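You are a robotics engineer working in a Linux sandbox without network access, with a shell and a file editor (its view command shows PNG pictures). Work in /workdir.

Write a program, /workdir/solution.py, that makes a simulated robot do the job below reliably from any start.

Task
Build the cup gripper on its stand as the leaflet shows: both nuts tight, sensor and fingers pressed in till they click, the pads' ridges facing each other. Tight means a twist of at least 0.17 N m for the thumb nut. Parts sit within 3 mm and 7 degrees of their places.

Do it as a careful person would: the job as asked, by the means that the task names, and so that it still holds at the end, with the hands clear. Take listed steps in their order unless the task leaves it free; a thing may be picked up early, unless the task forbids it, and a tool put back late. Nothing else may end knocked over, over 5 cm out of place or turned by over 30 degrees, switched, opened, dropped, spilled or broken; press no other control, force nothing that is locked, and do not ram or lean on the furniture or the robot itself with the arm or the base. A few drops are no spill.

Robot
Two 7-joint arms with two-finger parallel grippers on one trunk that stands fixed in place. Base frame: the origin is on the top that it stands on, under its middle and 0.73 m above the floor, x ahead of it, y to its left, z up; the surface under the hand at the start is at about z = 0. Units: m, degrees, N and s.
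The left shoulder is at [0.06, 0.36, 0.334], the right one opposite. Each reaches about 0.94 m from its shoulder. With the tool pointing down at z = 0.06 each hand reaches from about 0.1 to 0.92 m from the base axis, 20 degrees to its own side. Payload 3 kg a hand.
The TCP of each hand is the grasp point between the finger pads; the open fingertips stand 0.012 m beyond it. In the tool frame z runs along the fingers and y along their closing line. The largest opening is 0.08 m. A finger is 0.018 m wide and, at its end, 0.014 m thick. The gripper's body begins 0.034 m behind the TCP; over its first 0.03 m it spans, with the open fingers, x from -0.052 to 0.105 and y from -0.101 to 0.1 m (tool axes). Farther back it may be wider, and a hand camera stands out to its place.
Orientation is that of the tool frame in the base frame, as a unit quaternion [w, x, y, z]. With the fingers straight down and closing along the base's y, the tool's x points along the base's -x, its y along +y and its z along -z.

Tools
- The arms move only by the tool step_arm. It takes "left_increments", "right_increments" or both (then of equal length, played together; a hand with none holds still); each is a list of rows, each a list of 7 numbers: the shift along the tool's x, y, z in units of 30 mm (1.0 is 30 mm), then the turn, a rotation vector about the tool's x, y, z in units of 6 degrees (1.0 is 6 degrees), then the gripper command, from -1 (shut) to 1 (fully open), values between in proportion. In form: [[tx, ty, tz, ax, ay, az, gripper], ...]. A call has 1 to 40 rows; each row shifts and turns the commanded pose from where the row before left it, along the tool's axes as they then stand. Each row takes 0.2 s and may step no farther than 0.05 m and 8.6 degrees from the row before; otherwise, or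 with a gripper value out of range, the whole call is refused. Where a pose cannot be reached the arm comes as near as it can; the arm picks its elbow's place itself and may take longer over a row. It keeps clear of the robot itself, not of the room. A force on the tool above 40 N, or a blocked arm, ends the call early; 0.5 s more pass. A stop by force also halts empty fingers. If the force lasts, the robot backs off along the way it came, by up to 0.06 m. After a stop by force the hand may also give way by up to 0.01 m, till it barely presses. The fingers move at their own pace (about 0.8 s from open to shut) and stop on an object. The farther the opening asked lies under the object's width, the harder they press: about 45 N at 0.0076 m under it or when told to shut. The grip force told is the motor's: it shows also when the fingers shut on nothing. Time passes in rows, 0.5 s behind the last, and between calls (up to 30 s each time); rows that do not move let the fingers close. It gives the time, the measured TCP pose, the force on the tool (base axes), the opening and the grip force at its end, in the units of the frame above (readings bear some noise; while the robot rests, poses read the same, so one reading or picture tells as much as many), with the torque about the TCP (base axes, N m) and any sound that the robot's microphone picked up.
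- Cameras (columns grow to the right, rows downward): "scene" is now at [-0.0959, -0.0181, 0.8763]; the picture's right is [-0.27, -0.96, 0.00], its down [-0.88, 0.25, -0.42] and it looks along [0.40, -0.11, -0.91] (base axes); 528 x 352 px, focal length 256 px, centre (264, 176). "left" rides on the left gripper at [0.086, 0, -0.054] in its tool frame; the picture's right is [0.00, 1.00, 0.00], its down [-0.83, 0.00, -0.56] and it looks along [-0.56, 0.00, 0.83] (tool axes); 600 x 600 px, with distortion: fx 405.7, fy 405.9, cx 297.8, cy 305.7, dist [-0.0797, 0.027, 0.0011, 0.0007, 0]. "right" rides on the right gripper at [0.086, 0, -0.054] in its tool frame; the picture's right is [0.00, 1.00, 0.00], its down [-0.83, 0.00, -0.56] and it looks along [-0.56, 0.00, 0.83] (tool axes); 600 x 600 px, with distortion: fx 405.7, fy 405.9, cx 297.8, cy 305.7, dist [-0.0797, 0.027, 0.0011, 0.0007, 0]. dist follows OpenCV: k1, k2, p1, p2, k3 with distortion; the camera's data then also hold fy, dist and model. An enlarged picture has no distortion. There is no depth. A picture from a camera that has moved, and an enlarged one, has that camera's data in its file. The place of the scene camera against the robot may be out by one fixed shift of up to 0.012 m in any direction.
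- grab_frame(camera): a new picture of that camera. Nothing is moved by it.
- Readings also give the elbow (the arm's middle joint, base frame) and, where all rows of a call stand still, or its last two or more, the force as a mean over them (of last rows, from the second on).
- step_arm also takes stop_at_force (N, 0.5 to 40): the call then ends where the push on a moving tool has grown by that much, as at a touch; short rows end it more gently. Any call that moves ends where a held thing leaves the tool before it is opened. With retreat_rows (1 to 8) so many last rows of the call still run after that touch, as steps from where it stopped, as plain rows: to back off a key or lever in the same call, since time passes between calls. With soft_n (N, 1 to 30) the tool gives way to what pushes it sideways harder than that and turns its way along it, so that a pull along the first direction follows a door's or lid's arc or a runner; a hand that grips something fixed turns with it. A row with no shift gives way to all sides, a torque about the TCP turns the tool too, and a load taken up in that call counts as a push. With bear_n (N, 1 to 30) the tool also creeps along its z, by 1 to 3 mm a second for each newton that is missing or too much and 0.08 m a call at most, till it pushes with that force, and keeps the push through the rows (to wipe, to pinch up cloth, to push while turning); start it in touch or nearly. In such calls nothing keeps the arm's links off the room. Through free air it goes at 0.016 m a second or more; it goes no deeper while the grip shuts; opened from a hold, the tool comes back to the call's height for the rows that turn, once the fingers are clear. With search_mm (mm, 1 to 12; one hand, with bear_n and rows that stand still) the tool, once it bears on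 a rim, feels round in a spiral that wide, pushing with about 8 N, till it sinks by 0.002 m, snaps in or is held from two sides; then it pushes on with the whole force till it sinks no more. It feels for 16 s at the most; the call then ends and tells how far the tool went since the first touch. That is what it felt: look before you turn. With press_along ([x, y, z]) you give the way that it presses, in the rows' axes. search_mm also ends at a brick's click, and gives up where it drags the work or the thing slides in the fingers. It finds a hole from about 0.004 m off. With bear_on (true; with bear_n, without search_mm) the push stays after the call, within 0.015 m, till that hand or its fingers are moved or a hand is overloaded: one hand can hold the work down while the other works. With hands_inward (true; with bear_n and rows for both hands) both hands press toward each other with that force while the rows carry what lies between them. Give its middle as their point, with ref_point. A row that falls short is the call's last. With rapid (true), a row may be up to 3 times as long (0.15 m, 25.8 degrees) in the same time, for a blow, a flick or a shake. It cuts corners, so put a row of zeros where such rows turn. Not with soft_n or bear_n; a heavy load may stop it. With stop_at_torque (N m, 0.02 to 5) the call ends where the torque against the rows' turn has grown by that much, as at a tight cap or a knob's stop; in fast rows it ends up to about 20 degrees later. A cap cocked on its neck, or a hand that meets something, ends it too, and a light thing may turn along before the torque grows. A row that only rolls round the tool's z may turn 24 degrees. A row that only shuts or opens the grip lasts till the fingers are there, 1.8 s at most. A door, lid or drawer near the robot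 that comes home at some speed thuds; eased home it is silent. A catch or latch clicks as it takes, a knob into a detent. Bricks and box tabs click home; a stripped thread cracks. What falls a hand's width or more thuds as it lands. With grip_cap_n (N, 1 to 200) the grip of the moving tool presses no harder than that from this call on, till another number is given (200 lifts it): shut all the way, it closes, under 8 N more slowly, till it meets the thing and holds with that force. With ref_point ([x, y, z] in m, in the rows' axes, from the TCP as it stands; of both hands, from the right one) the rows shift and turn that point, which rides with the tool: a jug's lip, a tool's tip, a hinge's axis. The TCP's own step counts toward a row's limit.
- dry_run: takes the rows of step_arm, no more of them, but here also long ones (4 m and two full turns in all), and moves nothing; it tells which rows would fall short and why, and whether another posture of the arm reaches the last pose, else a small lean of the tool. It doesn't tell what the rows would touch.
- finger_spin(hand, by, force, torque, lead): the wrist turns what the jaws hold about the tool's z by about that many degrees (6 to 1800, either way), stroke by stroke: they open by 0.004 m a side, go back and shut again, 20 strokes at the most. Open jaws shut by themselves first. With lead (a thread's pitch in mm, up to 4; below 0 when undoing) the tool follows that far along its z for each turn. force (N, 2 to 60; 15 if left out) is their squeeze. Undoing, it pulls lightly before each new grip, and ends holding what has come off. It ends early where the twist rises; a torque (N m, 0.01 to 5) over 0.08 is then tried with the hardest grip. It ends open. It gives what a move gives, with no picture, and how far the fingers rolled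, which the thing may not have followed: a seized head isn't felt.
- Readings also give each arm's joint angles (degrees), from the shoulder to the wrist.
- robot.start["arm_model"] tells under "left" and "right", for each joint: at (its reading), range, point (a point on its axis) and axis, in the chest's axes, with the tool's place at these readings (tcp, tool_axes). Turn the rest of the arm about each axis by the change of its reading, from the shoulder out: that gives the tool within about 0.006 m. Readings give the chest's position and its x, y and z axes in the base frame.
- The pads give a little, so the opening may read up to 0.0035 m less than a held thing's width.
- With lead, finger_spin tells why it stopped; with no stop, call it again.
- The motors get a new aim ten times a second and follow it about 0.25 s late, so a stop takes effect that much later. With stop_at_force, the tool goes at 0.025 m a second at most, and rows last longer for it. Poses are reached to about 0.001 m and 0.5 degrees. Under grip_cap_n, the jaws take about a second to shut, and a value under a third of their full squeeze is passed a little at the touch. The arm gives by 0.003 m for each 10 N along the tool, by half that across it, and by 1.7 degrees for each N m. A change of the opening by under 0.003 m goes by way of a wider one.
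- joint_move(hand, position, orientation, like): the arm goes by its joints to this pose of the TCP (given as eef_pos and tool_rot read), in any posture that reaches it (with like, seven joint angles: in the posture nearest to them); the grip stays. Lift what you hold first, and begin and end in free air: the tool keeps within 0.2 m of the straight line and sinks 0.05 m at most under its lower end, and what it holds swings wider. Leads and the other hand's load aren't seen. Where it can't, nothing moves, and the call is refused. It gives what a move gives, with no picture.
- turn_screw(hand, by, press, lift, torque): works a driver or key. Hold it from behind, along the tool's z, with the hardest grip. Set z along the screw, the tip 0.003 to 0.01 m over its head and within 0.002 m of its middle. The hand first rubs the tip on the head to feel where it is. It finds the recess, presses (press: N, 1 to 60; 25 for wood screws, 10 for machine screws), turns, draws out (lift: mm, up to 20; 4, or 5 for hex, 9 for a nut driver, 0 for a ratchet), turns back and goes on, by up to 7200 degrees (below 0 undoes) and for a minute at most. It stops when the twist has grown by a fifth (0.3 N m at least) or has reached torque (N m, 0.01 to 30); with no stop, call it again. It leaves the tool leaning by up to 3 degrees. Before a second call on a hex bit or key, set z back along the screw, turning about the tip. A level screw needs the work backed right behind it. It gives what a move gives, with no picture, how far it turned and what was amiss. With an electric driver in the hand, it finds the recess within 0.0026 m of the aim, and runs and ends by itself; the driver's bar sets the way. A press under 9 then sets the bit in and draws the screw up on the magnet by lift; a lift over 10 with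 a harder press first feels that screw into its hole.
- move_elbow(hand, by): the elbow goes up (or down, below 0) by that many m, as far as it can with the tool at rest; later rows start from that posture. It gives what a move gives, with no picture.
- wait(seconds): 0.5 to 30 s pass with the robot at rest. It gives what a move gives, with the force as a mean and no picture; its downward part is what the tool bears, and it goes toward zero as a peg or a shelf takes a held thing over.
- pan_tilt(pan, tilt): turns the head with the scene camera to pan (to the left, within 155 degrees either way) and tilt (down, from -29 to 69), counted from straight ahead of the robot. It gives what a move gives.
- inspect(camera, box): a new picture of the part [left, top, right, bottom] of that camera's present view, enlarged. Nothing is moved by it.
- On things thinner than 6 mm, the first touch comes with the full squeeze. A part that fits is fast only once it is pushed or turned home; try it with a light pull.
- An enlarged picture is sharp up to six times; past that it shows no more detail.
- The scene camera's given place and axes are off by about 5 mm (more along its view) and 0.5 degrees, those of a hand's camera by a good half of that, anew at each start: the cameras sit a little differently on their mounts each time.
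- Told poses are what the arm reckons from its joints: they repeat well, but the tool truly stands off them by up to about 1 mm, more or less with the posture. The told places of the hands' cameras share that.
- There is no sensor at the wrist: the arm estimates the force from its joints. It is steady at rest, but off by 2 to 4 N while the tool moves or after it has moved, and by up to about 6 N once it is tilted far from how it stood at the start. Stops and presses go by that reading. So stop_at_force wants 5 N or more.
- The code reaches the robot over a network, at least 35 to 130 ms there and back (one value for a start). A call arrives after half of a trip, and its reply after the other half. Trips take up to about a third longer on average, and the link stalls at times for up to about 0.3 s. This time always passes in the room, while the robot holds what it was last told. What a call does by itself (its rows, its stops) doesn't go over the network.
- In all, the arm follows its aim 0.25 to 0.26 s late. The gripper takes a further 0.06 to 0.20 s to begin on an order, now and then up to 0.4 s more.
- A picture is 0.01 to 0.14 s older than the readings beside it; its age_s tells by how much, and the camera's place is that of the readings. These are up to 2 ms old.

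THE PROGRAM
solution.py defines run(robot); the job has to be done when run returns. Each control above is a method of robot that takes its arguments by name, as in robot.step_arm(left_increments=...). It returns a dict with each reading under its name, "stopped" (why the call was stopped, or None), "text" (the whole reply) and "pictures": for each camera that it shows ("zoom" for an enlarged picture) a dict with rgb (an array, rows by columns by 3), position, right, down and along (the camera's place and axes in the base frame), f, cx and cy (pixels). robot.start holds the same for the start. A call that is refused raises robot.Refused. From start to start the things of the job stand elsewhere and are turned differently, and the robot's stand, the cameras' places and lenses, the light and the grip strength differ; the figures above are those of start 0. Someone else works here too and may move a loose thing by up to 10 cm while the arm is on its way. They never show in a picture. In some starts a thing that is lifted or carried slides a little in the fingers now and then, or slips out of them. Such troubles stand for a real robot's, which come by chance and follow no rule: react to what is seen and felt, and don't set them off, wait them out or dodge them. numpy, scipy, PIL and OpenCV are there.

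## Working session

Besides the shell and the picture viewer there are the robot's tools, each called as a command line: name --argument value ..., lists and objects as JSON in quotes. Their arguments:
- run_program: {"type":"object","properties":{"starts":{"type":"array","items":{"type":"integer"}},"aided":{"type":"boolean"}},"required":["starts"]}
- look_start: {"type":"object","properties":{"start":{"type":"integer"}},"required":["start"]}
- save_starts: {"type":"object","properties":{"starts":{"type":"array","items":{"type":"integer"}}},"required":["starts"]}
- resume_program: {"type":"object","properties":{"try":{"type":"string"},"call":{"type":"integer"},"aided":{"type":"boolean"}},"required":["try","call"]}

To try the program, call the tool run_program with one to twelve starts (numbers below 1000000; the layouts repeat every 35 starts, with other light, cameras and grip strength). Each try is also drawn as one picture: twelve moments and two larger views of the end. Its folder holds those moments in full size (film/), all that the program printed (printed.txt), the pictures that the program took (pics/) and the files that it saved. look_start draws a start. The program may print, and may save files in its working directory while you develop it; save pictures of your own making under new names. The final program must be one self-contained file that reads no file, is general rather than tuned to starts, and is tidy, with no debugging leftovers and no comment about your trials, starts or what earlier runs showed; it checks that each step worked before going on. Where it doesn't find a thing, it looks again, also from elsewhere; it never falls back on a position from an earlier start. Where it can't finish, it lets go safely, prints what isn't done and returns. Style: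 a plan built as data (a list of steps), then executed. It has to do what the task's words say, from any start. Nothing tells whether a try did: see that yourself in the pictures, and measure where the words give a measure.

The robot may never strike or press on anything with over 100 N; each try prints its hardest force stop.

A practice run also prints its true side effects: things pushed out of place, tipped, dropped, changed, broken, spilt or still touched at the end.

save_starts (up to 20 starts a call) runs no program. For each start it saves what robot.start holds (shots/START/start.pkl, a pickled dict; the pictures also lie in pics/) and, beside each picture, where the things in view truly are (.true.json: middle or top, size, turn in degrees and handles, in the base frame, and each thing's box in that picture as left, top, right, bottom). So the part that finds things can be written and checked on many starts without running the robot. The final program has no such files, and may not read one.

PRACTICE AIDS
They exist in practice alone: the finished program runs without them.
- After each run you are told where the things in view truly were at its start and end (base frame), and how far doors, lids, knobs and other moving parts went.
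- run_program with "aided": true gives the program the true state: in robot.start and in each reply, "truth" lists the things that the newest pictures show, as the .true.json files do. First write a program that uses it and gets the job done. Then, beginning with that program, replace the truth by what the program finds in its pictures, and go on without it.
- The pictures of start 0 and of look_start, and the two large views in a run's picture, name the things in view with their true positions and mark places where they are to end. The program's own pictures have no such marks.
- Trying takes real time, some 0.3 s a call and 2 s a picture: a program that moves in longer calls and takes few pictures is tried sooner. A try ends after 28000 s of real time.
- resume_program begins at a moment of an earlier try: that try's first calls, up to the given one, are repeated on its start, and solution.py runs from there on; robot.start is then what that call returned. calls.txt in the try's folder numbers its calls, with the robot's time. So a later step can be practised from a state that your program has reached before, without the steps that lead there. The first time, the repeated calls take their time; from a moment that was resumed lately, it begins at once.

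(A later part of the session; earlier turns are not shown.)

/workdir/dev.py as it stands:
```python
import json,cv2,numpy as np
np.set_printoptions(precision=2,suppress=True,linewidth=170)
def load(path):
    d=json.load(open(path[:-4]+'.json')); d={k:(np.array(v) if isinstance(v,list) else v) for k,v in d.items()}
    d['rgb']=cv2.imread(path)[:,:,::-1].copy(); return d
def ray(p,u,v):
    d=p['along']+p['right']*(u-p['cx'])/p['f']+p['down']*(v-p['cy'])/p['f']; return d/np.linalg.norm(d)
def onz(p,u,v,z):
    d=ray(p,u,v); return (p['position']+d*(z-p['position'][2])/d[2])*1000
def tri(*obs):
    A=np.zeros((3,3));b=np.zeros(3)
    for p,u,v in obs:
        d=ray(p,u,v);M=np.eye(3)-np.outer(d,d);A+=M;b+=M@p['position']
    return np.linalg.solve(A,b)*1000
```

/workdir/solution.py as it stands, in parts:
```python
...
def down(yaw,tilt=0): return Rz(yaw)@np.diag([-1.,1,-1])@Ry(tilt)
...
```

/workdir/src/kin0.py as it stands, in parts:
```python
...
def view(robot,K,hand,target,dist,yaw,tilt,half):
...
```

```bash
cd /workdir; cat > src/10_geometry.py <<'EOF'
# ---------------------------------------------------------------- geometry

def rotation(vector):
    """Rotation matrix of a rotation vector in degrees."""
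    return cv2.Rodrigues(np.radians(np.asarray(vector, float)))[0]


def rotation_vector(matrix):
    return Rotation.from_matrix(matrix).as_rotvec(degrees=True)


def frame(position=(0, 0, 0), axes=np.eye(3)):
    result = np.eye(4)
    result[:3, :3], result[:3, 3] = axes, position
    return result


def level(x=0.0, y=0.0, z=0.0, yaw=0.0):
    """An upright frame."""
    return frame((x, y, z), rotation((0, 0, yaw)))


def twist(values):
    """A frame from a shift and a rotation vector."""
    return frame(values[:3], rotation(values[3:]))


def offset(a, b):
    """The twist that leads from frame a to frame b, in a's axes."""
    step = inv(a) @ b
    return np.r_[step[:3, 3], rotation_vector(step[:3, :3])]


def apply(pose, points):
    return np.asarray(points, float) @ pose[:3, :3].T + pose[:3, 3]


def yaw_of(pose):
    return np.degrees(np.arctan2(pose[1, 0], pose[0, 0]))


def wrap(angle, period=360.0):
    return (angle + period / 2) % period - period / 2


def unit(vectors):
    return vectors / np.maximum(norm(vectors, axis=-1, keepdims=True), 1e-9)


def lifted(pose, height):
    return level(z=height) @ pose


def gap(a, b):
    """Level distance between the origins of two frames."""
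    return norm(a[:2, 3] - b[:2, 3])


def rectangle(x0, x1, y0, y1):
    return np.array([(x0, y0), (x1, y0), (x1, y1), (x0, y1)], float)


def circle(radius, x=0.0, y=0.0, corners=32):
    angles = np.linspace(0, 2 * np.pi, corners, endpoint=False)
    return np.c_[x + radius * np.cos(angles), y + radius * np.sin(angles)]


def at_height(points, z):
    return np.c_[points, np.full(len(points), z)]


def walk(outline, spacing):
    """Points along a closed counter-clockwise outline, with their outward normals."""
    points, normals = [], []
    for a, b in zip(outline, np.roll(outline, -1, axis=0)):
        count = max(1, round(norm(b - a) / spacing))
        points.append(a + np.outer((np.arange(count) + 0.5) / count, b - a))
        normals.append(np.tile(unit(np.array([b[1] - a[1], a[0] - b[0]])), (count, 1)))
    return np.vstack(points), np.vstack(normals)


class Prism:
    """An upright convex solid whose top edge may be bevelled."""

    def __init__(self, outline, bottom, top, bevel=0.0):
        self.outline, self.bottom, self.top, self.bevel = np.array(outline, float), bottom, top, bevel
        points, normals = walk(self.outline, np.inf)
        sides = np.c_[at_height(normals, 0), np.sum(points * normals, axis=1)]
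        planes = [sides, [(0, 0, 1, top), (0, 0, -1, -bottom)]]
        if bevel:
            planes.append((sides + (0, 0, 1, top - bevel)) / np.sqrt(2))
        self.planes = np.vstack(planes)
        self.corners = np.vstack([at_height(self.outline, bottom), at_height(self.outline, top)])

    def holds(self, points):
        return np.all(points @ self.planes[:, :3].T < self.planes[:, 3], axis=1)

    def hides(self, points, eye):
        """Which of the lines from the points to the eye pass through this solid."""
        outside = points @ self.planes[:, :3].T - self.planes[:, 3]
        rate = (eye - points) @ self.planes[:, :3].T
        crossing = -outside / np.where(abs(rate) < 1e-9, 1e-9, rate)
        enter = np.where(rate <= -1e-9, crossing, 0).max(axis=1)
        leave = np.where(rate > -1e-9, crossing, 1).min(axis=1)
        return enter < leave

    def rims(self, spacing):
        """Rows of point, tangent and the normals of the two faces that meet there."""
        points, normals = walk(self.outline, spacing)
        side, up = at_height(normals, 0), np.tile((0, 0, 1.0), (len(points), 1))
        along = np.cross(up, side)
        rows = [np.c_[at_height(points, self.bottom), along, side, -up],
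                np.c_[at_height(points - self.bevel * normals, self.top), along, side, up]]
        if self.bevel:
            rows.append(np.c_[at_height(points, self.top - self.bevel), along, side, unit(side + up)])
        return rows

    def heights(self, spacing):
        count = max(1, round((self.top - self.bevel - self.bottom) / spacing))
        return self.bottom + (np.arange(count) + 0.5) / count * (self.top - self.bevel - self.bottom)

    def edges(self, spacing):
        rows = self.rims(spacing)
        normals = self.planes[:len(self.outline), :3]
        for corner, after, before in zip(self.outline, normals, np.roll(normals, 1, axis=0)):
            if after @ before < 0.6:
                rows.append([(*corner, z, 0, 0, 1, *after, *before) for z in self.heights(spacing)])
        return np.vstack(rows)

    def limbs(self, eye, spacing):
        """Edges that depend on the point of view."""
        return np.zeros((0, 12))


class Cylinder(Prism):
    def __init__(self, radius, bottom, top, bevel=0.0, x=0.0, y=0.0):
        super().__init__(circle(radius, x, y, 48 if radius > 20 else 32 if radius > 6 else 16), bottom, top, bevel)
        self.radius, self.centre = radius, np.array([x, y])

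    def limbs(self, eye, spacing):
        towards = eye[:2] - self.centre
        if norm(towards) < 2 * self.radius:
            return np.zeros((0, 12))
        rows = []
        for side in (-1, 1):
            angle = np.arctan2(towards[1], towards[0]) + side * np.arccos(self.radius / norm(towards))
            out = np.array([np.cos(angle), np.sin(angle), 0])
            rows += [(*(self.centre + self.radius * out[:2]), z, 0, 0, 1, *out, *out) for z in self.heights(spacing)]
        return np.array(rows)


def box(half_x, half_y, bottom, top, bevel=0.0, x=0.0, y=0.0):
    return Prism(rectangle(x - half_x, x + half_x, y - half_y, y + half_y), bottom, top, bevel)


class Shape:
    """Solids, and the holes in their tops as (outline, height)."""

    def __init__(self, solids, holes=(), spacing=2.0):
        self.solids, self.holes, self.spacing = solids, holes, spacing
        rows = np.vstack([solid.edges(spacing) for solid in solids])
        point, first, second = rows[:, :3], rows[:, 6:9], rows[:, 9:]
        filled = sum(self.holds(point + 0.1 * way).astype(int)
                     for way in (first + second, first - 1.3 * second, second - 1.3 * first))
        rows = [rows[filled % 2 == 0]]
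        for outline, z in holes:
            points, normals = walk(outline, spacing)
            up = np.tile((0, 0, 1.0), (len(points), 1))
            rows.append(np.c_[at_height(points, z), np.cross(up, at_height(normals, 0)), up, up])
        self.fixed_edges = np.vstack(rows)
        self.corners = np.vstack([solid.corners for solid in solids])
        self.low, self.high = self.corners.min(axis=0), self.corners.max(axis=0)
        self.middle = (self.low + self.high) / 2
        self.radius = norm(self.corners - self.middle, axis=1).max()
        self.cloud = self.surface(3.0)

    def holds(self, points):
        return np.any([solid.holds(points) for solid in self.solids], axis=0)

    def hides(self, points, eye):
        return np.any([solid.hides(points, eye) for solid in self.solids], axis=0)

    def edges(self, eye):
        """Points and tangents of the edges that show from the eye."""
        rows = np.vstack([self.fixed_edges] + [solid.limbs(eye, self.spacing) for solid in self.solids])
        shown = ~self.hides(rows[:, :3] + 0.15 * (rows[:, 6:9] + rows[:, 9:]), eye)
        return rows[shown, :3], rows[shown, 3:6]

    def tops(self, spacing):
        """Points on the faces that look up."""
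        xs, ys = (np.arange(self.low[i] + spacing / 2, self.high[i], spacing) for i in (0, 1))
        grid = np.stack(np.meshgrid(xs, ys), axis=-1).reshape(-1, 2)
        found = []
        for solid in self.solids:
            points = at_height(grid, solid.top + 0.1)
            found.append(points[solid.holds(points - (0, 0, 0.2)) & ~self.holds(points)])
        found = np.vstack(found)
        for outline, z in self.holes:
            found = found[~Prism(outline, z - 1, z + 1).holds(found)]
        return found

    def surface(self, spacing):
        """Points all over the sides and tops, for keeping clear of them."""
        walls = [at_height(np.vstack([solid.outline, walk(solid.outline, spacing)[0]]), z) for solid in self.solids
                 for z in np.linspace(solid.bottom, solid.top, 2 + int((solid.top - solid.bottom) / 8))]
        return np.vstack(walls + [self.tops(2 * spacing)])
EOF
cat > src/00_head.py <<'EOF'
"""Builds the cup gripper on its stand.

Lengths are in millimetres and angles in degrees, except in the calls to the robot.
"""
import itertools
from dataclasses import dataclass, field

import cv2
import numpy as np
from numpy.linalg import inv, norm
from scipy.spatial.transform import Rotation
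EOF
cat > src/30_vision.py <<'EOF'
# ------------------------------------------------------------------ vision

def sample(image, pixels):
    """The image at sub-pixel places; zero outside of it."""
    flat = pixels.reshape(-1, 2).astype(np.float32)
    padded = np.zeros((-(-len(flat) // 1024) * 1024 or 1024, 2), np.float32)
    padded[:len(flat)] = flat
    values = cv2.remap(image, padded.reshape(-1, 1024, 2), None, cv2.INTER_LINEAR)
    return values.reshape(len(padded), -1)[:len(flat)].reshape(pixels.shape[:-1] + image.shape[2:])


class View:
    """An enlarged picture (free of distortion) and the frame of the camera that took it."""

    def __init__(self, picture, pose):
        self.rgb, self.pose = picture["rgb"], pose
        self.f, self.centre = picture["f"], np.array([picture["cx"], picture["cy"]]) - 0.5
        self.size = np.array(self.rgb.shape[1::-1])
        self.cache = {}

    @property
    def eye(self):
        return self.pose[:3, 3]

    def project(self, points):
        local = (points - self.eye) @ self.pose[:3, :3]
        return self.centre + self.f * local[..., :2] / np.maximum(local[..., 2:], 1.0)

    def on_level(self, pixels, z):
        rays = np.c_[(pixels - self.centre) / self.f, np.ones(len(pixels))] @ self.pose[:3, :3].T
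        return self.eye + rays * ((z - self.eye[2]) / np.minimum(rays[:, 2], -0.05))[:, None]

    def inside(self, pixels, margin=3):
        return np.all((pixels >= margin) & (pixels < self.size - 1 - margin), axis=-1)

    def scale(self, point):
        """Pixels to the millimetre at that point."""
        return self.f / max((point - self.eye) @ self.pose[:3, 2], 1.0)

    def tones(self, blur):
        """Logarithmic brightness, redness and blueness."""
        if ("tones", blur) not in self.cache:
            red, green, blue = cv2.split(np.log(cv2.GaussianBlur(self.rgb.astype(np.float32), (0, 0), blur) + 10))
            self.cache["tones", blur] = cv2.merge([(red + green + blue) / 3, red - green, blue - green])
        return self.cache["tones", blur]

    def tensor(self, blur):
        """Products of the colour gradient, scaled so that a step of one gives about one."""
        if ("tensor", blur) not in self.cache:
            tones = self.tones(blur) * np.float32([1, 2, 1.5]) * (2.5 * np.hypot(blur, 0.9) / 8)
            gx, gy = cv2.Sobel(tones, -1, 1, 0), cv2.Sobel(tones, -1, 0, 1)
            self.cache["tensor", blur] = cv2.merge([np.sum(g, axis=2) for g in (gx * gx, gx * gy, gy * gy)])
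        return self.cache["tensor", blur]

    def edge_map(self, blur):
        """Saturated edge strength, with the doubled angle of the edge's normal."""
        if ("edges", blur) not in self.cache:
            xx, xy, yy = cv2.split(self.tensor(blur))
            self.cache["edges", blur] = cv2.merge([xx - yy, 2 * xy]) / (xx + yy + EDGE_CONTRAST ** 2)[..., None]
        return self.cache["edges", blur]

    def outline(self, shape, pose, screens=()):
        """The shape's edges that show here: their points (shape's frame), pixels and normals."""
        points, tangents = shape.edges(apply(inv(pose), self.eye))
        world = apply(pose, points)
        pixels = self.project(world)
        way = unit(self.project(apply(pose, points + 0.1 * tangents)) - pixels)
        keep = self.inside(pixels) & ~self.hidden(world, screens)
        return points[keep], pixels[keep], np.c_[way[:, 1], -way[:, 0]][keep]

    def hidden(self, points, screens):
        """Which points lie behind any of the (shape, pose) pairs."""
        result = np.zeros(len(points), bool)
        for shape, pose in screens:
            back = inv(pose)
            result |= shape.hides(apply(back, points), apply(back, self.eye))
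        return result

    def support(self, pixels, normals, blur):
        """How well edges at these pixels are borne out, from -1 to 1."""
        doubled = np.stack([normals[:, 0] ** 2 - normals[:, 1] ** 2, 2 * normals[:, 0] * normals[:, 1]], axis=-1)
        return np.sum(sample(self.edge_map(blur), pixels) * doubled, axis=-1)

    def nearest_edges(self, pixels, normals, reach):
        """For each pixel the way along its normal to the best edge within reach, and that edge's weight."""
        steps = np.arange(-np.ceil(reach) - 1, np.ceil(reach) + 1.1, 0.5)
        xx, xy, yy = np.moveaxis(sample(self.tensor(1.2), pixels[:, None] + normals[:, None] * steps[:, None]), 2, 0)
        nx, ny = normals[:, :1], normals[:, 1:]
        across = np.maximum(xx * nx * nx + 2 * xy * nx * ny + yy * ny * ny, 0)
        strength = np.sqrt(across)
        before, here, after = strength[:, :-2], strength[:, 1:-1], strength[:, 2:]
        weight = (across / (xx + yy + EDGE_CONTRAST ** 2))[:, 1:-1] ** 2 * ((here >= before) & (here > after))
        merit = weight * np.sqrt(here) * np.exp(-(steps[1:-1] / reach) ** 2)
        best = np.arange(len(pixels)), merit.argmax(axis=1)
        bend = np.minimum(before[best] - 2 * here[best] + after[best], -1e-9)
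        return steps[1:-1][best[1]] + np.clip(0.25 * (before[best] - after[best]) / bend, -0.5, 0.5), weight[best]


def edge_score(view, shape, pose, screens=(), tolerance=0.4):
    """The share of the shape's edges that the picture shows within the tolerance."""
    _, pixels, normals = view.outline(shape, pose, screens)
    if len(pixels) < 20:
        return 0.0
    reach = max(1.0, tolerance * view.scale(apply(pose, shape.middle)))
    way, weight = view.nearest_edges(pixels, normals, reach)
    return float(np.mean(np.sqrt(weight) * (abs(way) <= reach)))


def search(view, shape, poses, ways, reach, step, screens=(), keep=4):
    """Shifts each pose over a grid along two directions; gives the best (score, pose) pairs."""
    ticks = np.arange(-reach, reach + step / 2, step)
    shifts = np.stack(np.meshgrid(ticks, ticks), axis=-1).reshape(-1, 2) @ np.asarray(ways, float)
    blur = max(1.0, round(0.6 * step * view.scale(apply(poses[0], shape.middle)) * 2) / 2)
    found = []
    for pose in poses:
        points, _, normals = view.outline(shape, pose, screens)
        if len(points) >= 20:
            some = slice(None, None, 1 + len(points) // 220)
            pixels = view.project(apply(pose, points[some]) + shifts[:, None])
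            scores = view.support(pixels, normals[some], blur).mean(axis=1)
            found.append((float(scores.max()), frame(shifts[scores.argmax()]) @ pose))
    return sorted(found, key=lambda pair: -pair[0])[:keep]


def edge_equations(view, shape, pose, screens, reach):
    """Weighted linear equations for small twists of the shape and of the camera."""
    points, pixels, normals = view.outline(shape, pose, screens)
    if len(points) < 10:
        return np.zeros((0, 6)), np.zeros((0, 6)), np.zeros(0)
    reach = max(1.5, reach * view.scale(apply(pose, shape.middle)))
    way, weight = view.nearest_edges(pixels, normals, reach)
    weight = np.sqrt(weight / (1 + (2.5 * way / reach) ** 2)) * 2 / reach
    local = apply(inv(view.pose) @ pose, points)
    slope = np.c_[normals, -np.sum(normals * local[:, :2], axis=1) / local[:, 2]] * view.f / local[:, 2:]
    own = slope @ view.pose[:3, :3].T @ pose[:3, :3]
    of_shape = np.c_[own, np.radians(np.cross(points, own))]
    of_camera = -np.c_[slope, np.radians(np.cross(local, slope))]
    return of_shape * weight[:, None], of_camera * weight[:, None], way * weight


def fit(views, shape, pose, spread, reaches=(1.5, 1.0, 0.7, 0.5, 0.35, 0.35)):
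    """Moves the pose till its edges meet those in the (view, screens) pairs.

    `spread` tells how far each of the six freedoms of the shape's frame may be off."""
    start, stiffness = pose, 1 / np.maximum(spread, 1e-4)
    for reach in reaches:
        parts = [edge_equations(view, shape, pose, screens, reach) for view, screens in views]
        rows = np.vstack([0.3 * part[0] for part in parts] + [np.diag(stiffness)])
        values = np.concatenate([0.3 * part[2] for part in parts] + [stiffness * offset(pose, start)])
        pose = pose @ twist(np.linalg.lstsq(rows, values, rcond=None)[0])
    return pose
EOF
cat > src/20_parts.py <<'EOF'
# ------------------------------------------------------------------- parts

EDGE_CONTRAST = 0.06
ROD = 20.0


def rod_holes(radius, z):
    return [(circle(radius, x, corners=20), z) for x in (-ROD, ROD)]


def rounded(half_x, half_y, radius):
    arc = circle(radius, corners=16)
    return np.vstack([np.roll(arc, -4 * i, axis=0)[:5] + (sx * (half_x - radius), sy * (half_y - radius))
                      for i, (sx, sy) in enumerate(((1, 1), (-1, 1), (-1, -1), (1, -1)))])


SHAPES = dict(
    stand=Shape([box(70, 55, 0, 8, 0.5), Cylinder(24, 8, 18), Cylinder(31, 18, 26, 0.5)]
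                + [Cylinder(3, 26, 115.5, 1, x) for x in (-ROD, ROD)],
                [(circle(4.2, x, y, 16), 8.5) for x in (-58, 58) for y in (-43, 43)], 3),
    disc=Shape([Cylinder(29, 0, 12, 0.4)], rod_holes(3.8, 12)),
    ring=Shape([Cylinder(29, 0, 10, 0.4)], rod_holes(3.8, 10) + [(circle(11.2), 10)]),
    motor=Shape([Cylinder(29, 0, 30, 0.4), Cylinder(3, 30, 48, 1)], rod_holes(3.8, 30)),
    rail=Shape([box(82, 26, 0, 8)] + [box(83, 3.3, 8, 19, 0.8, y=y) for y in (-22.7, 22.7)]
               + [box(2, 19.4, 8, 19, 0.8, x) for x in (-81, 81)] + [box(4, 8.4, 8, 19, 0.8, x) for x in (-28, 28)]
               + [box(6.3, 4.4, 8, 19, 0.8, x, y) for x in (-72.7, 72.7) for y in (-15, 15)],
               rod_holes(3.8, 8) + [(circle(4, corners=20), 8)], 3),
    pinion=Shape([Cylinder(7.8, 0, 10)], [(circle(3.1, corners=20), 9.2), (circle(3.9, corners=20), 10)], 1.5),
    slide=Shape([box(12, 19, 0, 22, 0.8), Prism(rectangle(12, 80, -19, -9.3), 0, 10)],
                [(rectangle(-5, 5, -11, 11), 22)]),
    stop=Shape([box(6, 10, 0, 22)], spacing=1.5),
    cover=Shape([Prism(rounded(32, 26, 3), 0, 10, 0.3)], rod_holes(3.7, 10) + [(circle(5, corners=20), 10)]),
    nut=Shape([Cylinder(11.1, 0, 16, 0.4)], [(circle(3.7, corners=20), 16)], 1.5),
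    sensor=Shape([Cylinder(4.5, 0, 8.5), Cylinder(7, 8.5, 31, 1)], [(circle(3.5, corners=20), 31.5)], 1.5),
    finger=Shape([box(4, 10, 0, 16), box(7, 14, 16, 30, 0.5), box(4, 11, 30, 72, 1.2)]),
    pad=Shape([box(8.5, 15.5, 0, 34),
               Prism([(8.5, 3), (15, 13), (15, 15.5), (8.5, 15.5)], 0, 34),
               Prism([(8.5, -3), (8.5, -15.5), (15, -15.5), (15, -13)], 0, 34)], spacing=1.5),
    holder=Shape([box(85, 28, 0, 12, 0.5)] + [box(8, 14.5, 12, 24, 0.8, x) for x in (-62, 62)]
                 + [Cylinder(8, 12, 18)], spacing=4),
)
EOF
cat > build.sh <<'EOF'
#!/bin/bash
# build.sh [out] : joins src/NN_*.py
out=${1:-solution.py}
python3 - "$out" <<'PY'
import sys,glob
open(sys.argv[1],'w').write('\n\n'.join(open(f).read().rstrip('\n')+'\n' for f in sorted(glob.glob('/workdir/src/[0-9][0-9]_*.py'))))
PY
EOF
chmod +x build.sh; ./build.sh lib.py
cat >> dev.py <<'EOF'
def mkview(path):
    import lib
    p=load(path); return lib.View(p,lib.frame(p['position']*1000,np.c_[p['right'],p['down'],p['along']]))
def draw(view,items,gam=0.7,screens=(),k=1):
    im=(255*(view.rgb[:,:,::-1]/255.)**gam).astype('u1').copy()
    if k!=1: im=cv2.resize(im,None,fx=k,fy=k,interpolation=cv2.INTER_CUBIC)
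    for shape,pose in items:
        _,px,_=view.outline(shape,pose,screens)
        for u,v in (px+.5)*k-.5: cv2.circle(im,(int(round(u*16)),int(round(v*16))),14,(255,0,255),-1,cv2.LINE_AA,4)
    return im
def tile(ims,cols,out):
    H=max(i.shape[0] for i in ims); W=max(i.shape[1] for i in ims)
    ims=[cv2.copyMakeBorder(i,0,H-i.shape[0],0,W-i.shape[1],0) for i in ims]
    while len(ims)%cols: ims.append(np.zeros_like(ims[0]))
    cv2.imwrite(out,np.vstack([np.hstack(ims[i:i+cols]) for i in range(0,len(ims),cols)]))
EOF
cat > t_fit.py <<'EOF'
from dev import *
from lib import *
import sys,time
A='runs/005_start0/pics/%03d_zoom.png';B='runs/006_start0/pics/%03d_zoom.png';C='runs/007_start0/pics/%03d_zoom.png'
L=[('stand',B%34,(360.6,-148.9,0,90)),('slide',B%8,(345,-452,0,-81)),('slide',B%45,(345,-452,0,-81)),('finger',B%20,(426,-290,12,-80)),('finger',B%41,(426,-290,12,-80)),('motor',A%28,(263,143,0,-89)),
('rail',C%14,(371,50,0,-68)),('rail',C%7,(371,50,0,-68)),('cover',A%12,(368,192,0,-87)),('pinion',A%20,(383,296,0,0)),('nut',B%27,(451,-126,0,0)),('stop',A%35,(454,116,0,-168))]
ims=[]
for n,f,p in L:
    v=mkview(f); s=SHAPES[n]; t=time.time()
    c=search(v,s,[level(*p[:3],p[3]+a) for a in (-2,0,2)],np.eye(3)[:2],6,.7)
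    P=fit([(v,())],s,c[0][1],(9,9,3,0,0,9))
    print(n,round(c[0][0],2),P[:3,3],round(yaw_of(P),1),round(edge_score(v,s,P),2),round(time.time()-t,2))
    ims.append(draw(v,[(s,P)],.55))
tile(ims[:6],3,'v/a.png');tile(ims[6:],3,'v/b.png')
EOF
python3 t_fit.py
```

```text
stand 0.81 [ 361.78 -149.07    0.7 ] 90.0 0.47 0.18
slide 0.71 [ 344.24 -453.04    1.57] -80.9 0.7 0.08
slide 0.73 [ 343.95 -453.26    2.54] -81.1 0.78 0.08
finger 0.75 [ 428.87 -288.64   12.23] -79.9 0.8 0.08
finger 0.63 [ 426.26 -287.77   12.6 ] -79.8 0.69 0.08
motor 0.95 [262.36 140.66   1.17] -89.1 0.95 0.1
rail 0.83 [369.24  52.32  -0.77] -67.3 0.72 0.1
rail 0.8 [369.41  48.56   0.08] -67.5 0.85 0.09
cover 0.91 [367.44 189.17   0.93] -86.4 0.95 0.08
pinion 0.64 [382.42 293.43   1.08] 2.0 0.55 0.08
nut 0.82 [ 454.1  -125.12   -0.11] 2.0 0.59 0.08
stop 0.85 [453.61 113.65   0.14] -168.7 0.85 0.08
```

View /workdir/v/a.png

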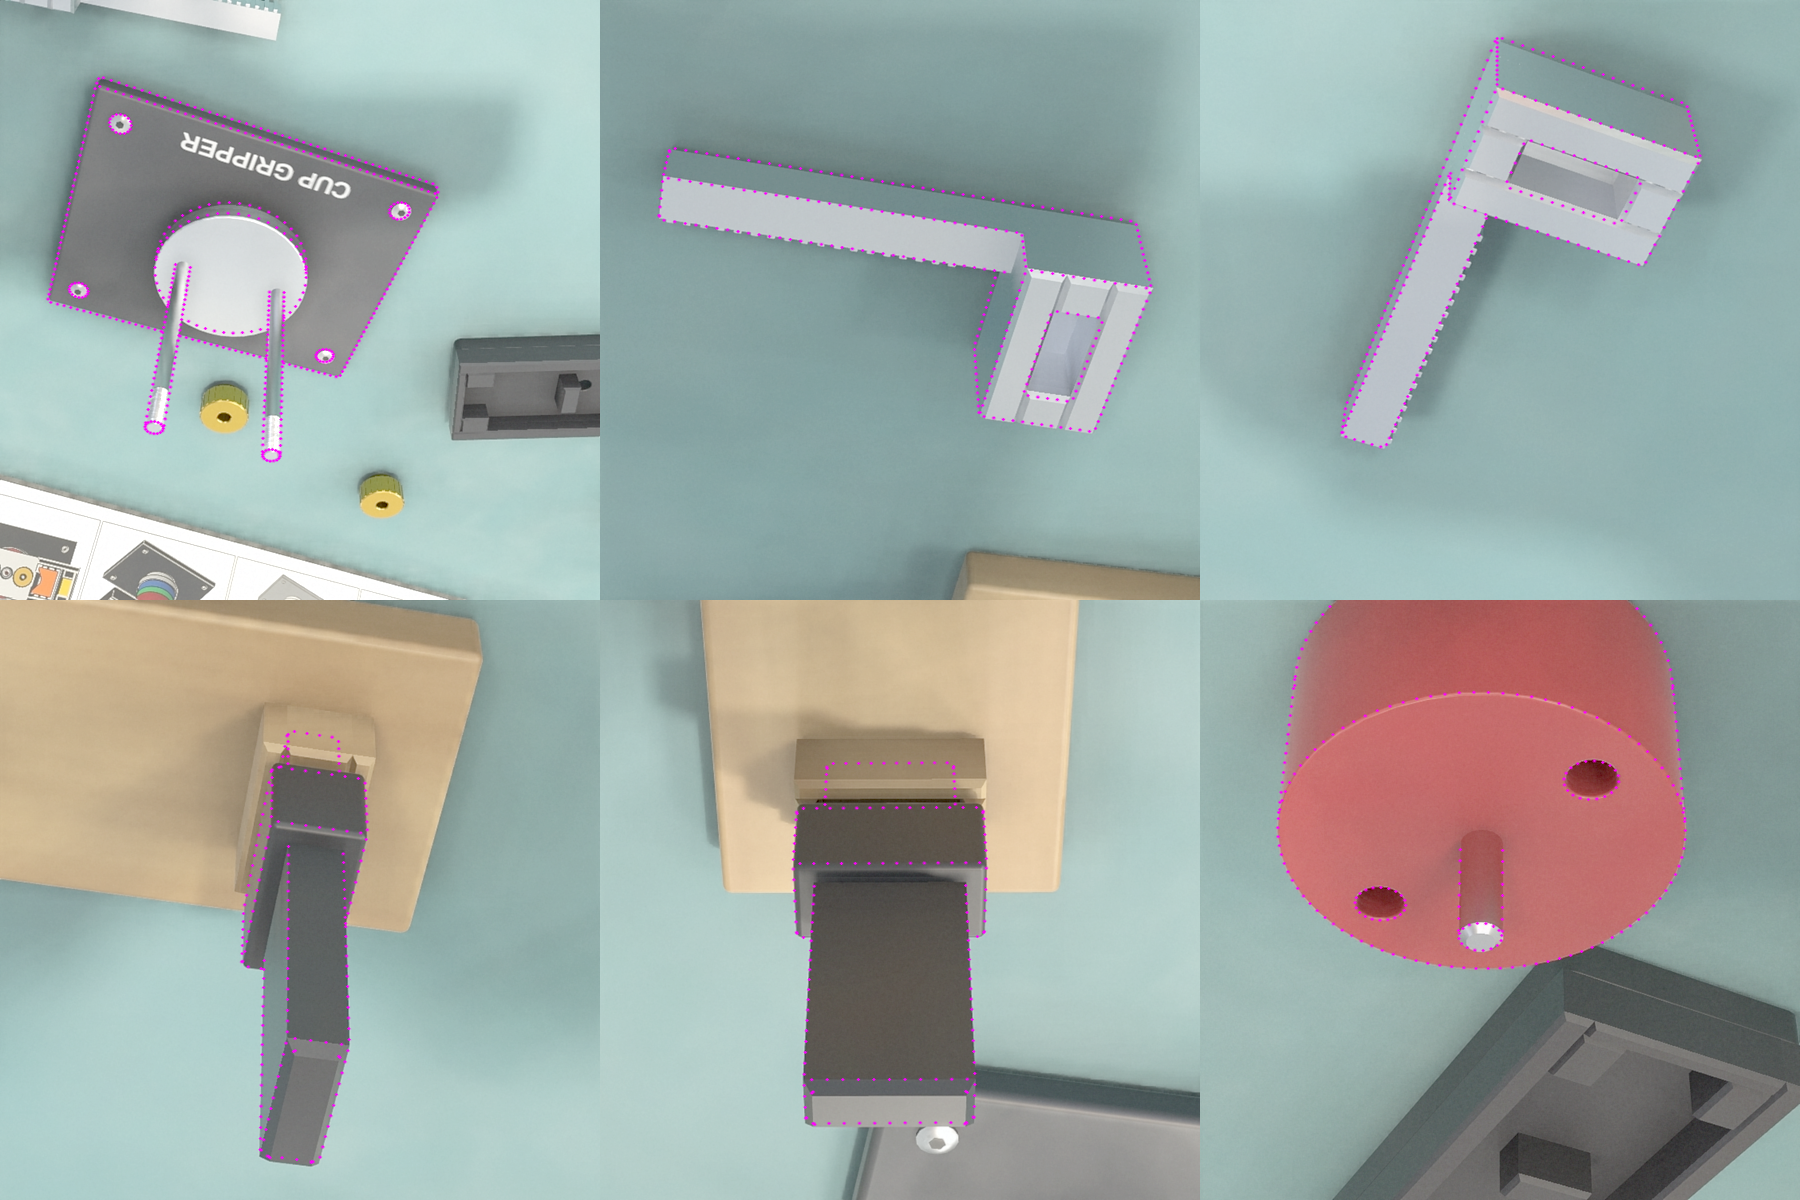

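View /workdir/v/b.png

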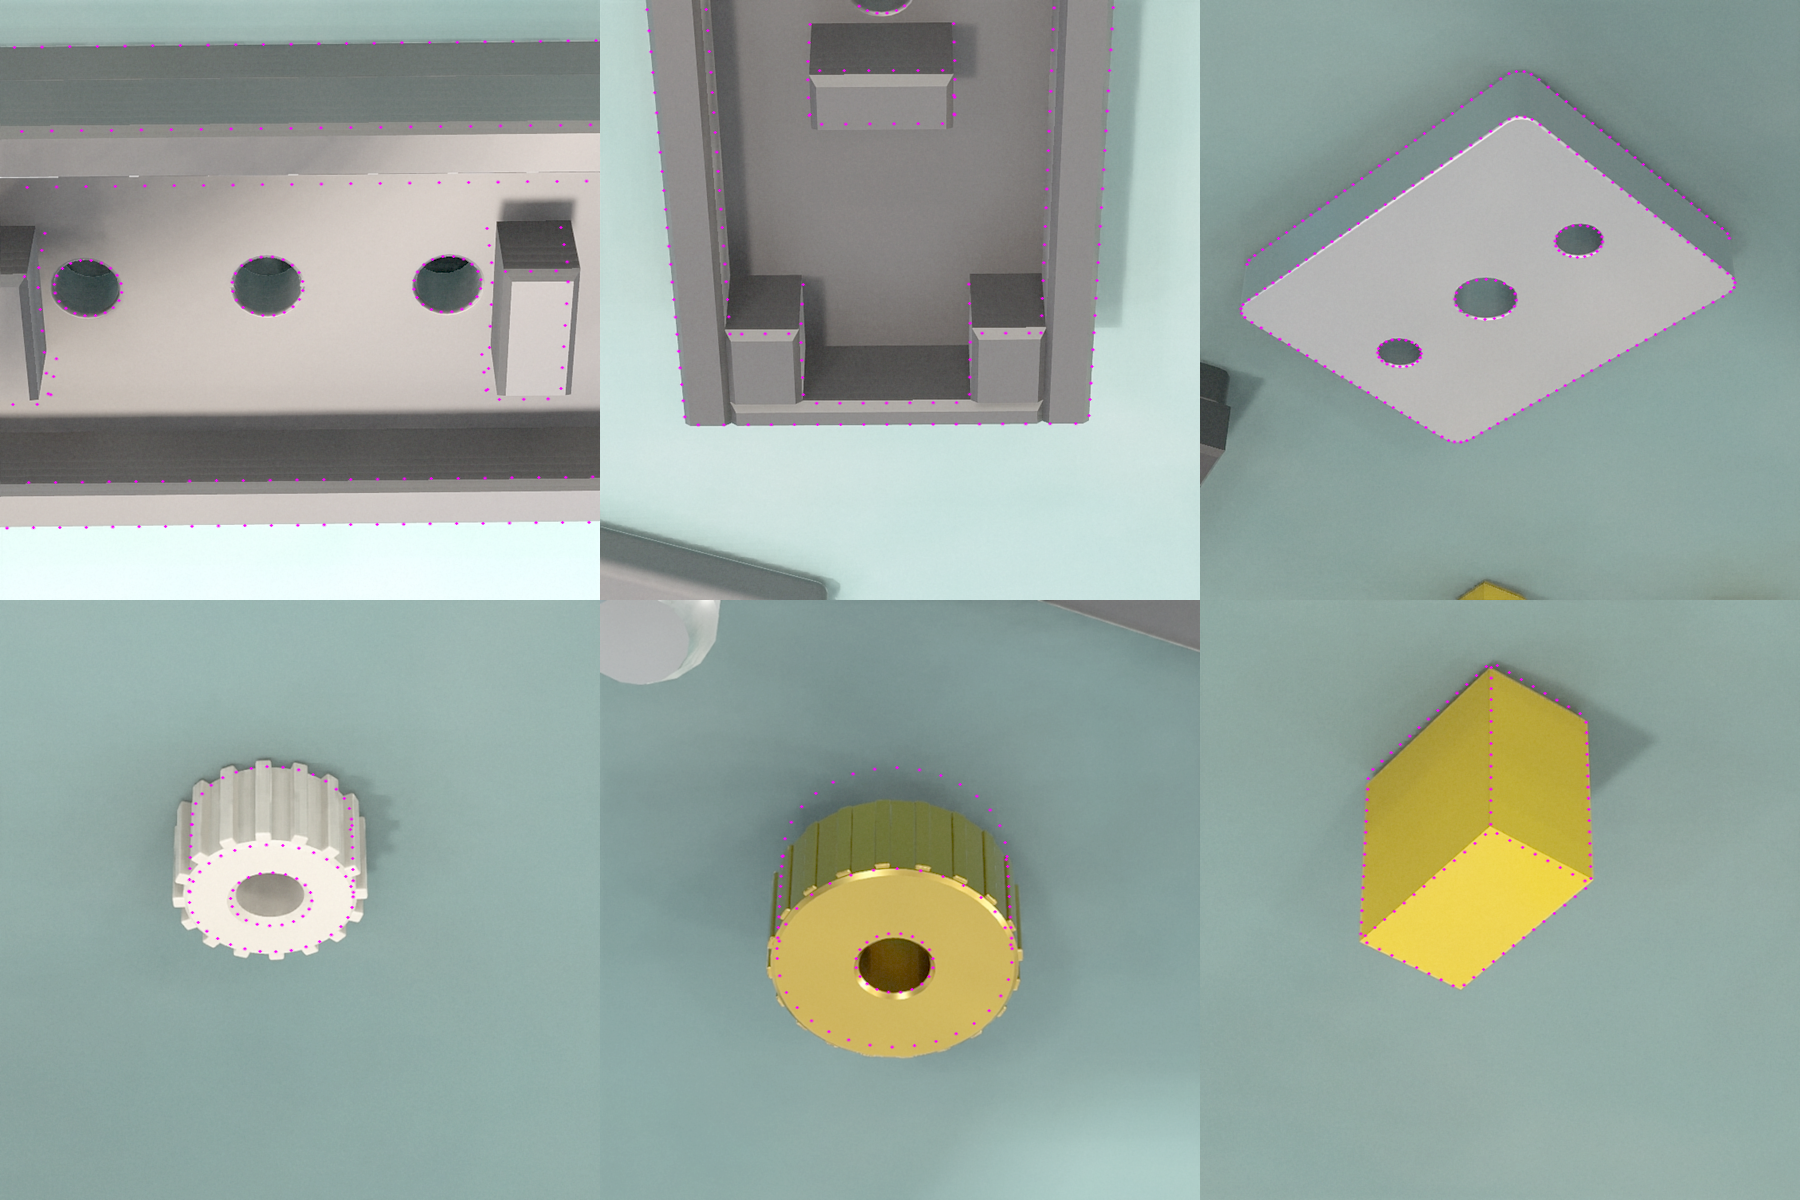

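```bash
cd /workdir
cat > src/40_arm.py <<'EOF'
# -------------------------------------------------------------------- arms

POINTING_DOWN = np.diag([-1.0, 1.0, -1.0, 1.0])
FULL_OPENING = 80.0


def hand_pose(x, y, z, yaw, tilt=0.0):
    """The tool pointing down. Its camera looks along `yaw`, and more steeply with `tilt`."""
    return level(x, y, z, yaw) @ POINTING_DOWN @ twist((0, 0, 0, 0, tilt, 0))


def camera_frame(picture):
    axes = np.c_[picture["right"], picture["down"], picture["along"]]
    return frame(1000 * np.asarray(picture["position"]), Rotation.from_matrix(axes).as_matrix())


class Chain:
    """The joints of one arm."""

    def __init__(self, model, chest):
        self.rest, self.range = np.array(model["at"]), np.array(model["range"])
        self.points = 1000 * (np.array(model["point"]) + chest)
        self.axes = unit(np.array(model["axis"]))
        self.tool = frame(1000 * (np.array(model["tcp"]) + chest), np.array(model["tool_axes"]).T)
        self.base = self.points[0, :2]

    def forward(self, joints):
        """The tool's frame, and a point and the direction of each joint's axis."""
        turn, shift, points, axes = np.eye(3), np.zeros(3), [], []
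        for point, axis, angle in zip(self.points, self.axes, joints - self.rest):
            points.append(turn @ point + shift)
            axes.append(turn @ axis)
            turn = turn @ rotation(axis * angle)
            shift = points[-1] - turn @ point
        return frame(shift, turn) @ self.tool, np.array(points), np.array(axes)

    def bearing(self, pose):
        x, y = pose[:2, 3] - self.base
        return np.degrees(np.arctan2(y, x))

    def solve(self, pose, margin=3.0):
        """Joint angles for the pose with the elbow up, or None."""
        bearing = self.bearing(pose)
        roll = wrap(np.degrees(np.arctan2(-pose[0, 1], pose[1, 1])) - bearing)
        low, high = self.range[:, 0] + margin, self.range[:, 1] - margin
        roll_joint = -roll * np.sign(self.axes[0, 2])
        roll_joint = self.range[6].mean() + wrap(roll_joint - self.range[6].mean())
        joints = np.clip([bearing * np.sign(self.axes[0, 2]), 10, 0, 135, 0, 35, roll_joint], low, high)
        for turn in range(40):
            tool, points, axes = self.forward(joints)
            error = np.r_[(pose[:3, 3] - tool[:3, 3]) / 300, cv2.Rodrigues(pose[:3, :3] @ tool[:3, :3].T)[0][:, 0]]
            if turn > 5 and norm(error) < 1e-3:
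                return joints
            jacobian = np.r_[np.cross(axes, tool[:3, 3] - points).T / 300, axes.T]
            inverse = jacobian.T @ inv(jacobian @ jacobian.T + 1e-3 * np.eye(6))
            upright = np.eye(7)[2] * -0.5 * np.radians(joints[2]) * (turn < 6)
            step = np.degrees(inverse @ error + upright - inverse @ jacobian @ upright)
            joints = np.clip(joints + step * min(1.0, 20 / max(abs(step).max(), 1e-6)), low, high)
        return None


class Arm:
    """One arm with its gripper and camera."""

    def __init__(self, robot, name):
        self.robot, self.name = robot, name
        self.chain = Chain(robot.start["arm_model"][name], np.array(robot.start["chest position"]))
        self.side = 1 if name == "left" else -1
        self.lens = robot.start["pictures"][name]
        self.read(robot.start)
        self.aim, self.opening = self.pose, FULL_OPENING
        self.mount = inv(self.pose) @ camera_frame(self.lens)

    def read(self, reply):
        w, x, y, z = reply[self.name + "_tool_rot"]
        self.pose = frame(1000 * np.array(reply[self.name + "_eef_pos"]), Rotation.from_quat([x, y, z, w]).as_matrix())
        self.force = np.array(reply.get(self.name + "_mean force", reply[self.name + "_contact_force"]))
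        self.width = 1000 * reply[self.name + "_width"]
        self.joints = np.array(reply[self.name + "_joint angles"])
        self.reply = reply
        return reply

    def call(self, control, **arguments):
        return self.read(getattr(self.robot, control)(**arguments))

    def rest(self, seconds=0.5):
        return self.call("wait", seconds=seconds)

    def play(self, poses, **options):
        """Steps through the poses, one row each. Gives the reason why it stopped, or None."""
        grip = float(np.clip(2 * self.opening / FULL_OPENING - 1, -1, 1))
        for first in range(0, len(poses), 40):
            rows = []
            for pose in poses[first:first + 40]:
                rows.append([*(offset(self.aim, pose) / (30, 30, 30, 6, 6, 6)).tolist(), grip])
                self.aim = pose
            stopped = self.call("step_arm", **{self.name + "_increments": rows}, **options)["stopped"]
            error = offset(self.aim, self.pose)
            if stopped or "bear_n" in options or "soft_n" in options or norm(error[:3]) > 4 or norm(error[3:]) > 3:
                self.aim = self.pose
            if stopped:
                return stopped
        return None

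    @staticmethod
    def line(start, goal, stride=40.0, swing=7.5):
        """Poses along a straight line, without the start."""
        step = offset(start, goal)
        count = int(np.ceil(max(norm(step[:3]) / stride, norm(step[3:]) / swing, 1e-6)))
        return [start @ twist(step * (i + 1) / count) for i in range(count)]

    def move(self, *goals, stride=40.0, **options):
        poses = [self.aim]
        for goal in goals:
            poses += self.line(poses[-1], goal, stride)
        return self.play(poses[1:], **options)

    def set_opening(self, opening, **options):
        self.opening = float(np.clip(opening, 0, FULL_OPENING))
        return self.play([self.aim], **options)

    def jump(self, pose):
        """Goes through free air by the joints. Tells whether it got there."""
        joints = self.chain.solve(pose)
        if joints is None:
            return False
        x, y, z, w = Rotation.from_matrix(pose[:3, :3]).as_quat().tolist()
        try:
            self.call("joint_move", hand=self.name, position=(pose[:3, 3] / 1000).tolist(),
                      orientation=[w, x, y, z], like=joints.tolist())
        except self.robot.Refused:
            return False
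        arrived = norm(offset(pose, self.pose)) < 4
        self.aim = pose if arrived else self.pose
        return arrived

    def look(self, points, margin=6.0):
        """An enlarged picture from the hand's camera that holds the points."""
        local = apply(inv(self.pose @ self.mount), points)
        flat = local[:, :2] / np.maximum(local[:, 2:], 20)
        squared = np.minimum(np.sum(flat ** 2, axis=1, keepdims=True), 1.5)
        bent = flat * (1 + self.lens["dist"][0] * squared + self.lens["dist"][1] * squared ** 2)
        pixels = self.lens["f"] * bent + (self.lens["cx"], self.lens["cy"])
        size = self.lens["rgb"].shape[0]
        low, high = np.clip(pixels.min(axis=0), 0, size), np.clip(pixels.max(axis=0), 0, size)
        half = np.clip((high - low).max() / 2 + margin * self.lens["f"] / max(local[:, 2].mean(), 20), 50, size / 2)
        middle = np.clip((low + high) / 2, half, size - half)
        corners = np.clip(np.round(np.r_[middle - half, middle + half]), 0, size)
        picture = self.robot.inspect(camera=self.name, box=[int(c) for c in corners])["pictures"]["zoom"]
        view = View(picture, self.pose @ self.mount)
        view.tool, view.told = self.pose, camera_frame(picture)
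        return view
EOF
./build.sh lib.py; python3 - <<'EOF'
from lib import *
import pickle,time
d=pickle.load(open('shots/0/start.pkl','rb'))
for h in ('left','right'):
    c=Chain(d['arm_model'][h],np.array(d['chest position']))
    sg=1 if h=='left' else -1
    t=time.time()
    for yaw in (-170,-130,-90,0,90,130,170):
        q=c.solve(hand_pose(400,360*sg,100,yaw)); print(h,yaw,None if q is None else np.round(q))
    print(time.time()-t)
    for z in (14,100,200,260,350):
      for tilt in (0,20,34):
        print(z,tilt,[r for r in range(100,900,10) if c.solve(hand_pose(60+r,360*sg,z,0,tilt)) is not None][::1000],[r for r in range(900,100,-10) if c.solve(hand_pose(60+r,360*sg,z,0,tilt)) is not None][::1000],end=' | ') if h=='left' else 0
      print() if h=='left' else 0
EOF
```

```text
left -170 [  -0.   -3.   -0.  167.   -0.   16. -170.]
left -130 [  -0.   -3.   -0.  167.   -0.   16. -130.]
left -90 [ -0.  -3.  -0. 167.  -0.  16. -90.]
left 0 [  0.  -3.  -0. 167.  -0.  16.   0.]
left 90 [  0.  -3.  -0. 167.  -0.  16.  90.]
left 130 None
left 170 [  -0.   -3.   -0.  167.   -0.   16. -190.]
0.013434648513793945
14 0 [290] [790] | 14 20 [230] [720] | 14 34 [170] [670] | 
100 0 [320] [800] | 100 20 [250] [730] | 100 34 [190] [670] | 
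200 0 [310] [800] | 200 20 [230] [720] | 200 34 [170] [670] | 
260 0 [280] [790] | 260 20 [190] [710] | 260 34 [140] [660] | 
350 0 [150] [770] | 350 20 [100] [690] | 350 34 [100] [630] | 
right -170 [  -0.   -3.   -0.  167.   -0.   16. -190.]
right -130 None
right -90 [ -0.  -3.  -0. 167.  -0.  16.  90.]
right 0 [ -0.  -3.  -0. 167.  -0.  16.   0.]
right 90 [ -0.  -3.  -0. 167.  -0.  16. -90.]
right 130 [  -0.   -3.   -0.  167.   -0.   16. -130.]
right 170 [  -0.   -3.   -0.  167.   -0.   16. -170.]
0.01311802864074707
```

```bash
cd /workdir; python3 - <<'EOF'
import re
s=open('src/40_arm.py').read()
a=s.index('    def solve(self'); b=s.index('class Arm:')
s=s[:a]+'''    def solve(self, pose, near=None):
        """Joint angles for the pose: near the given ones, or else with the elbow as upright as can be. Or None."""
        if near is not None:
            return self.converge(pose, near, 0)
        sense = np.sign(self.axes[0, 2])
        bearing = self.bearing(pose)
        roll = -sense * wrap(np.degrees(np.arctan2(-pose[0, 1], pose[1, 1])) - bearing)
        swings = (0, 1, -1) if norm(pose[:2, 3] - self.base) < 350 else (0,)
        for swing in swings:
            seed = [sense * bearing - 70 * swing, -40 if swing else 10, 50 * swing, 165 if swing else 135,
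                    80 * swing, 60 if swing else 35, roll - 90 * swing]
            seed[6] = self.range[6].mean() + wrap(seed[6] - self.range[6].mean())
            joints = self.converge(pose, np.array(seed, float), 0 if swing else 6)
            if joints is not None:
                return joints
        return None

    def converge(self, pose, joints, upright_turns):
        low, high = (self.range + np.outer(JOINT_MARGINS, (1, -1))).T
        joints = np.clip(joints, low, high)
        for turn in range(30):
            tool, points, axes = self.forward(joints)
            error = np.r_[(pose[:3, 3] - tool[:3, 3]) / 300, cv2.Rodrigues(pose[:3, :3] @ tool[:3, :3].T)[0][:, 0]]
            if turn >= upright_turns and norm(error) < 1e-3:
                return joints
            jacobian = np.r_[np.cross(axes, tool[:3, 3] - points).T / 300, axes.T]
            wish = np.eye(7)[2] * -0.5 * np.radians(joints[2]) * (turn < upright_turns)
            for _ in range(2):
                inverse = jacobian.T @ inv(jacobian @ jacobian.T + 1e-3 * np.eye(6))
                step = np.degrees(inverse @ error + wish - inverse @ jacobian @ wish)
                stuck = ((joints <= low) & (step < 0)) | ((joints >= high) & (step > 0))
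                if not stuck.any():
                    break
                jacobian = jacobian * ~stuck
            joints = np.clip(joints + step * min(1.0, 20 / max(abs(step).max(), 1e-6)), low, high)
        return None


'''+s[b:]
s=s.replace("FULL_OPENING = 80.0\n","FULL_OPENING = 80.0\nJOINT_MARGINS = (6, 6, 6, 3, 6, 6, 8)\n")
open('src/40_arm.py','w').write(s)
EOF
./build.sh lib.py; python3 - <<'EOF'
from lib import *
import pickle,time,json
np.set_printoptions(precision=0,suppress=True,linewidth=170)
d=pickle.load(open('shots/0/start.pkl','rb'))
C={h:Chain(d['arm_model'][h],np.array(d['chest position'])) for h in ('left','right')}
for h,sg in (('left',1),('right',-1)):
  for z in (14,100,200):
    for r in (300,250,200,150)[:4 if h=='left' else 2]:
        q=C[h].solve(hand_pose(60+r,360*sg,z,0)); print(h,z,r,q, None if q is None else C[h].forward(q)[1][[3,4]].ravel())
for s in range(35):
    for t in json.load(open(f'shots/{s}/pics/000_scene.true.json'))['things']:
        x,y,z=np.array(t['centre'])*1000
        rl,rr=np.hypot(x-60,y-360),np.hypot(x-60,y+360)
        if not(325<rl<770 or 325<rr<770) and t['name'] not in('leaflet','notebook'): print(s,t['name'],int(x),int(y),int(min(rl,rr)),int(max(rl,rr)),end=' | ')
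EOF
```

```text
left 14 300 [  0.  17.   0. 169.   0.  -6.   0.] [232. 360. 612. 272. 360. 221.]
left 14 250 [ 26.  22. -39. 171. -58. -16.  47.] [244. 328. 602. 250. 424. 221.]
left 14 200 [-96. -28. 130. 171. 114.  23. -78.] [144. 171. 587. 242. 274. 221.]
left 14 150 [-131.  -18.  158.  171.  139.   11. -112.] [196. 250. 610. 243. 278. 221.]
left 100 300 [ 55. -15. -68. 171. -45.  20.  30.] [ 92. 448. 647. 284. 404. 307.]
left 100 250 None None
left 100 200 None None
left 100 150 None None
left 200 300 [ 24. -36. -30. 171. -25.  44.  17.] [-40. 448. 632. 276. 386. 407.]
left 200 250 None None
left 200 200 None None
left 200 150 None None
right 14 300 [  0.  17.  -0. 169.  -0.  -6.  -0.] [ 232. -360.  612.  272. -360.  221.]
right 14 250 [-26.  22.  39. 171.  58. -16. -46.] [ 244. -392.  602.  250. -296.  221.]
right 100 300 [ 55. -15. -68. 171. -45.  20.  30.] [  92. -447.  647.  284. -404.  307.]
right 100 250 None None
right 200 300 [-24. -36.  29. 171.  24.  44. -17.] [ -39. -273.  633.  276. -334.  407.]
right 200 250 None None
0 toothed slide 348 -486 314 893 | 1 motor block 328 500 302 900 | 2 motor block 315 380 255 782 | 3 light ring 377 417 322 839 | 4 light ring 308 463 268 859 | 6 motor block 311 494 284 890 | 6 end stop 233 461 200 839 | 7 cup pad 298 -380 238 777 | 8 rail housing 318 516 301 913 | 9 motor block 338 409 282 817 | 10 toothed slide 362 -382 302 801 | 12 toothed slide 251 -557 274 936 | 12 cup pad 301 -421 248 817 | 14 end stop 287 436 239 827 | 15 rail housing 370 455 324 871 | 16 cup pad 336 -490 305 893 | 17 thumb nut 314 -388 255 789 | 18 motor block 302 450 258 845 | 18 toothed slide 366 -449 318 864 | 24 rail housing 326 372 266 778 | 27 light ring 271 410 216 798 | 28 motor block 350 476 312 884 | 30 light ring 266 509 254 893 | 31 light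 ring 322 455 278 856 | 32 parts holder 351 -386 292 800 | 33 light ring 335 487 302 890 | 34 light ring 298 444 252 838 | 
```

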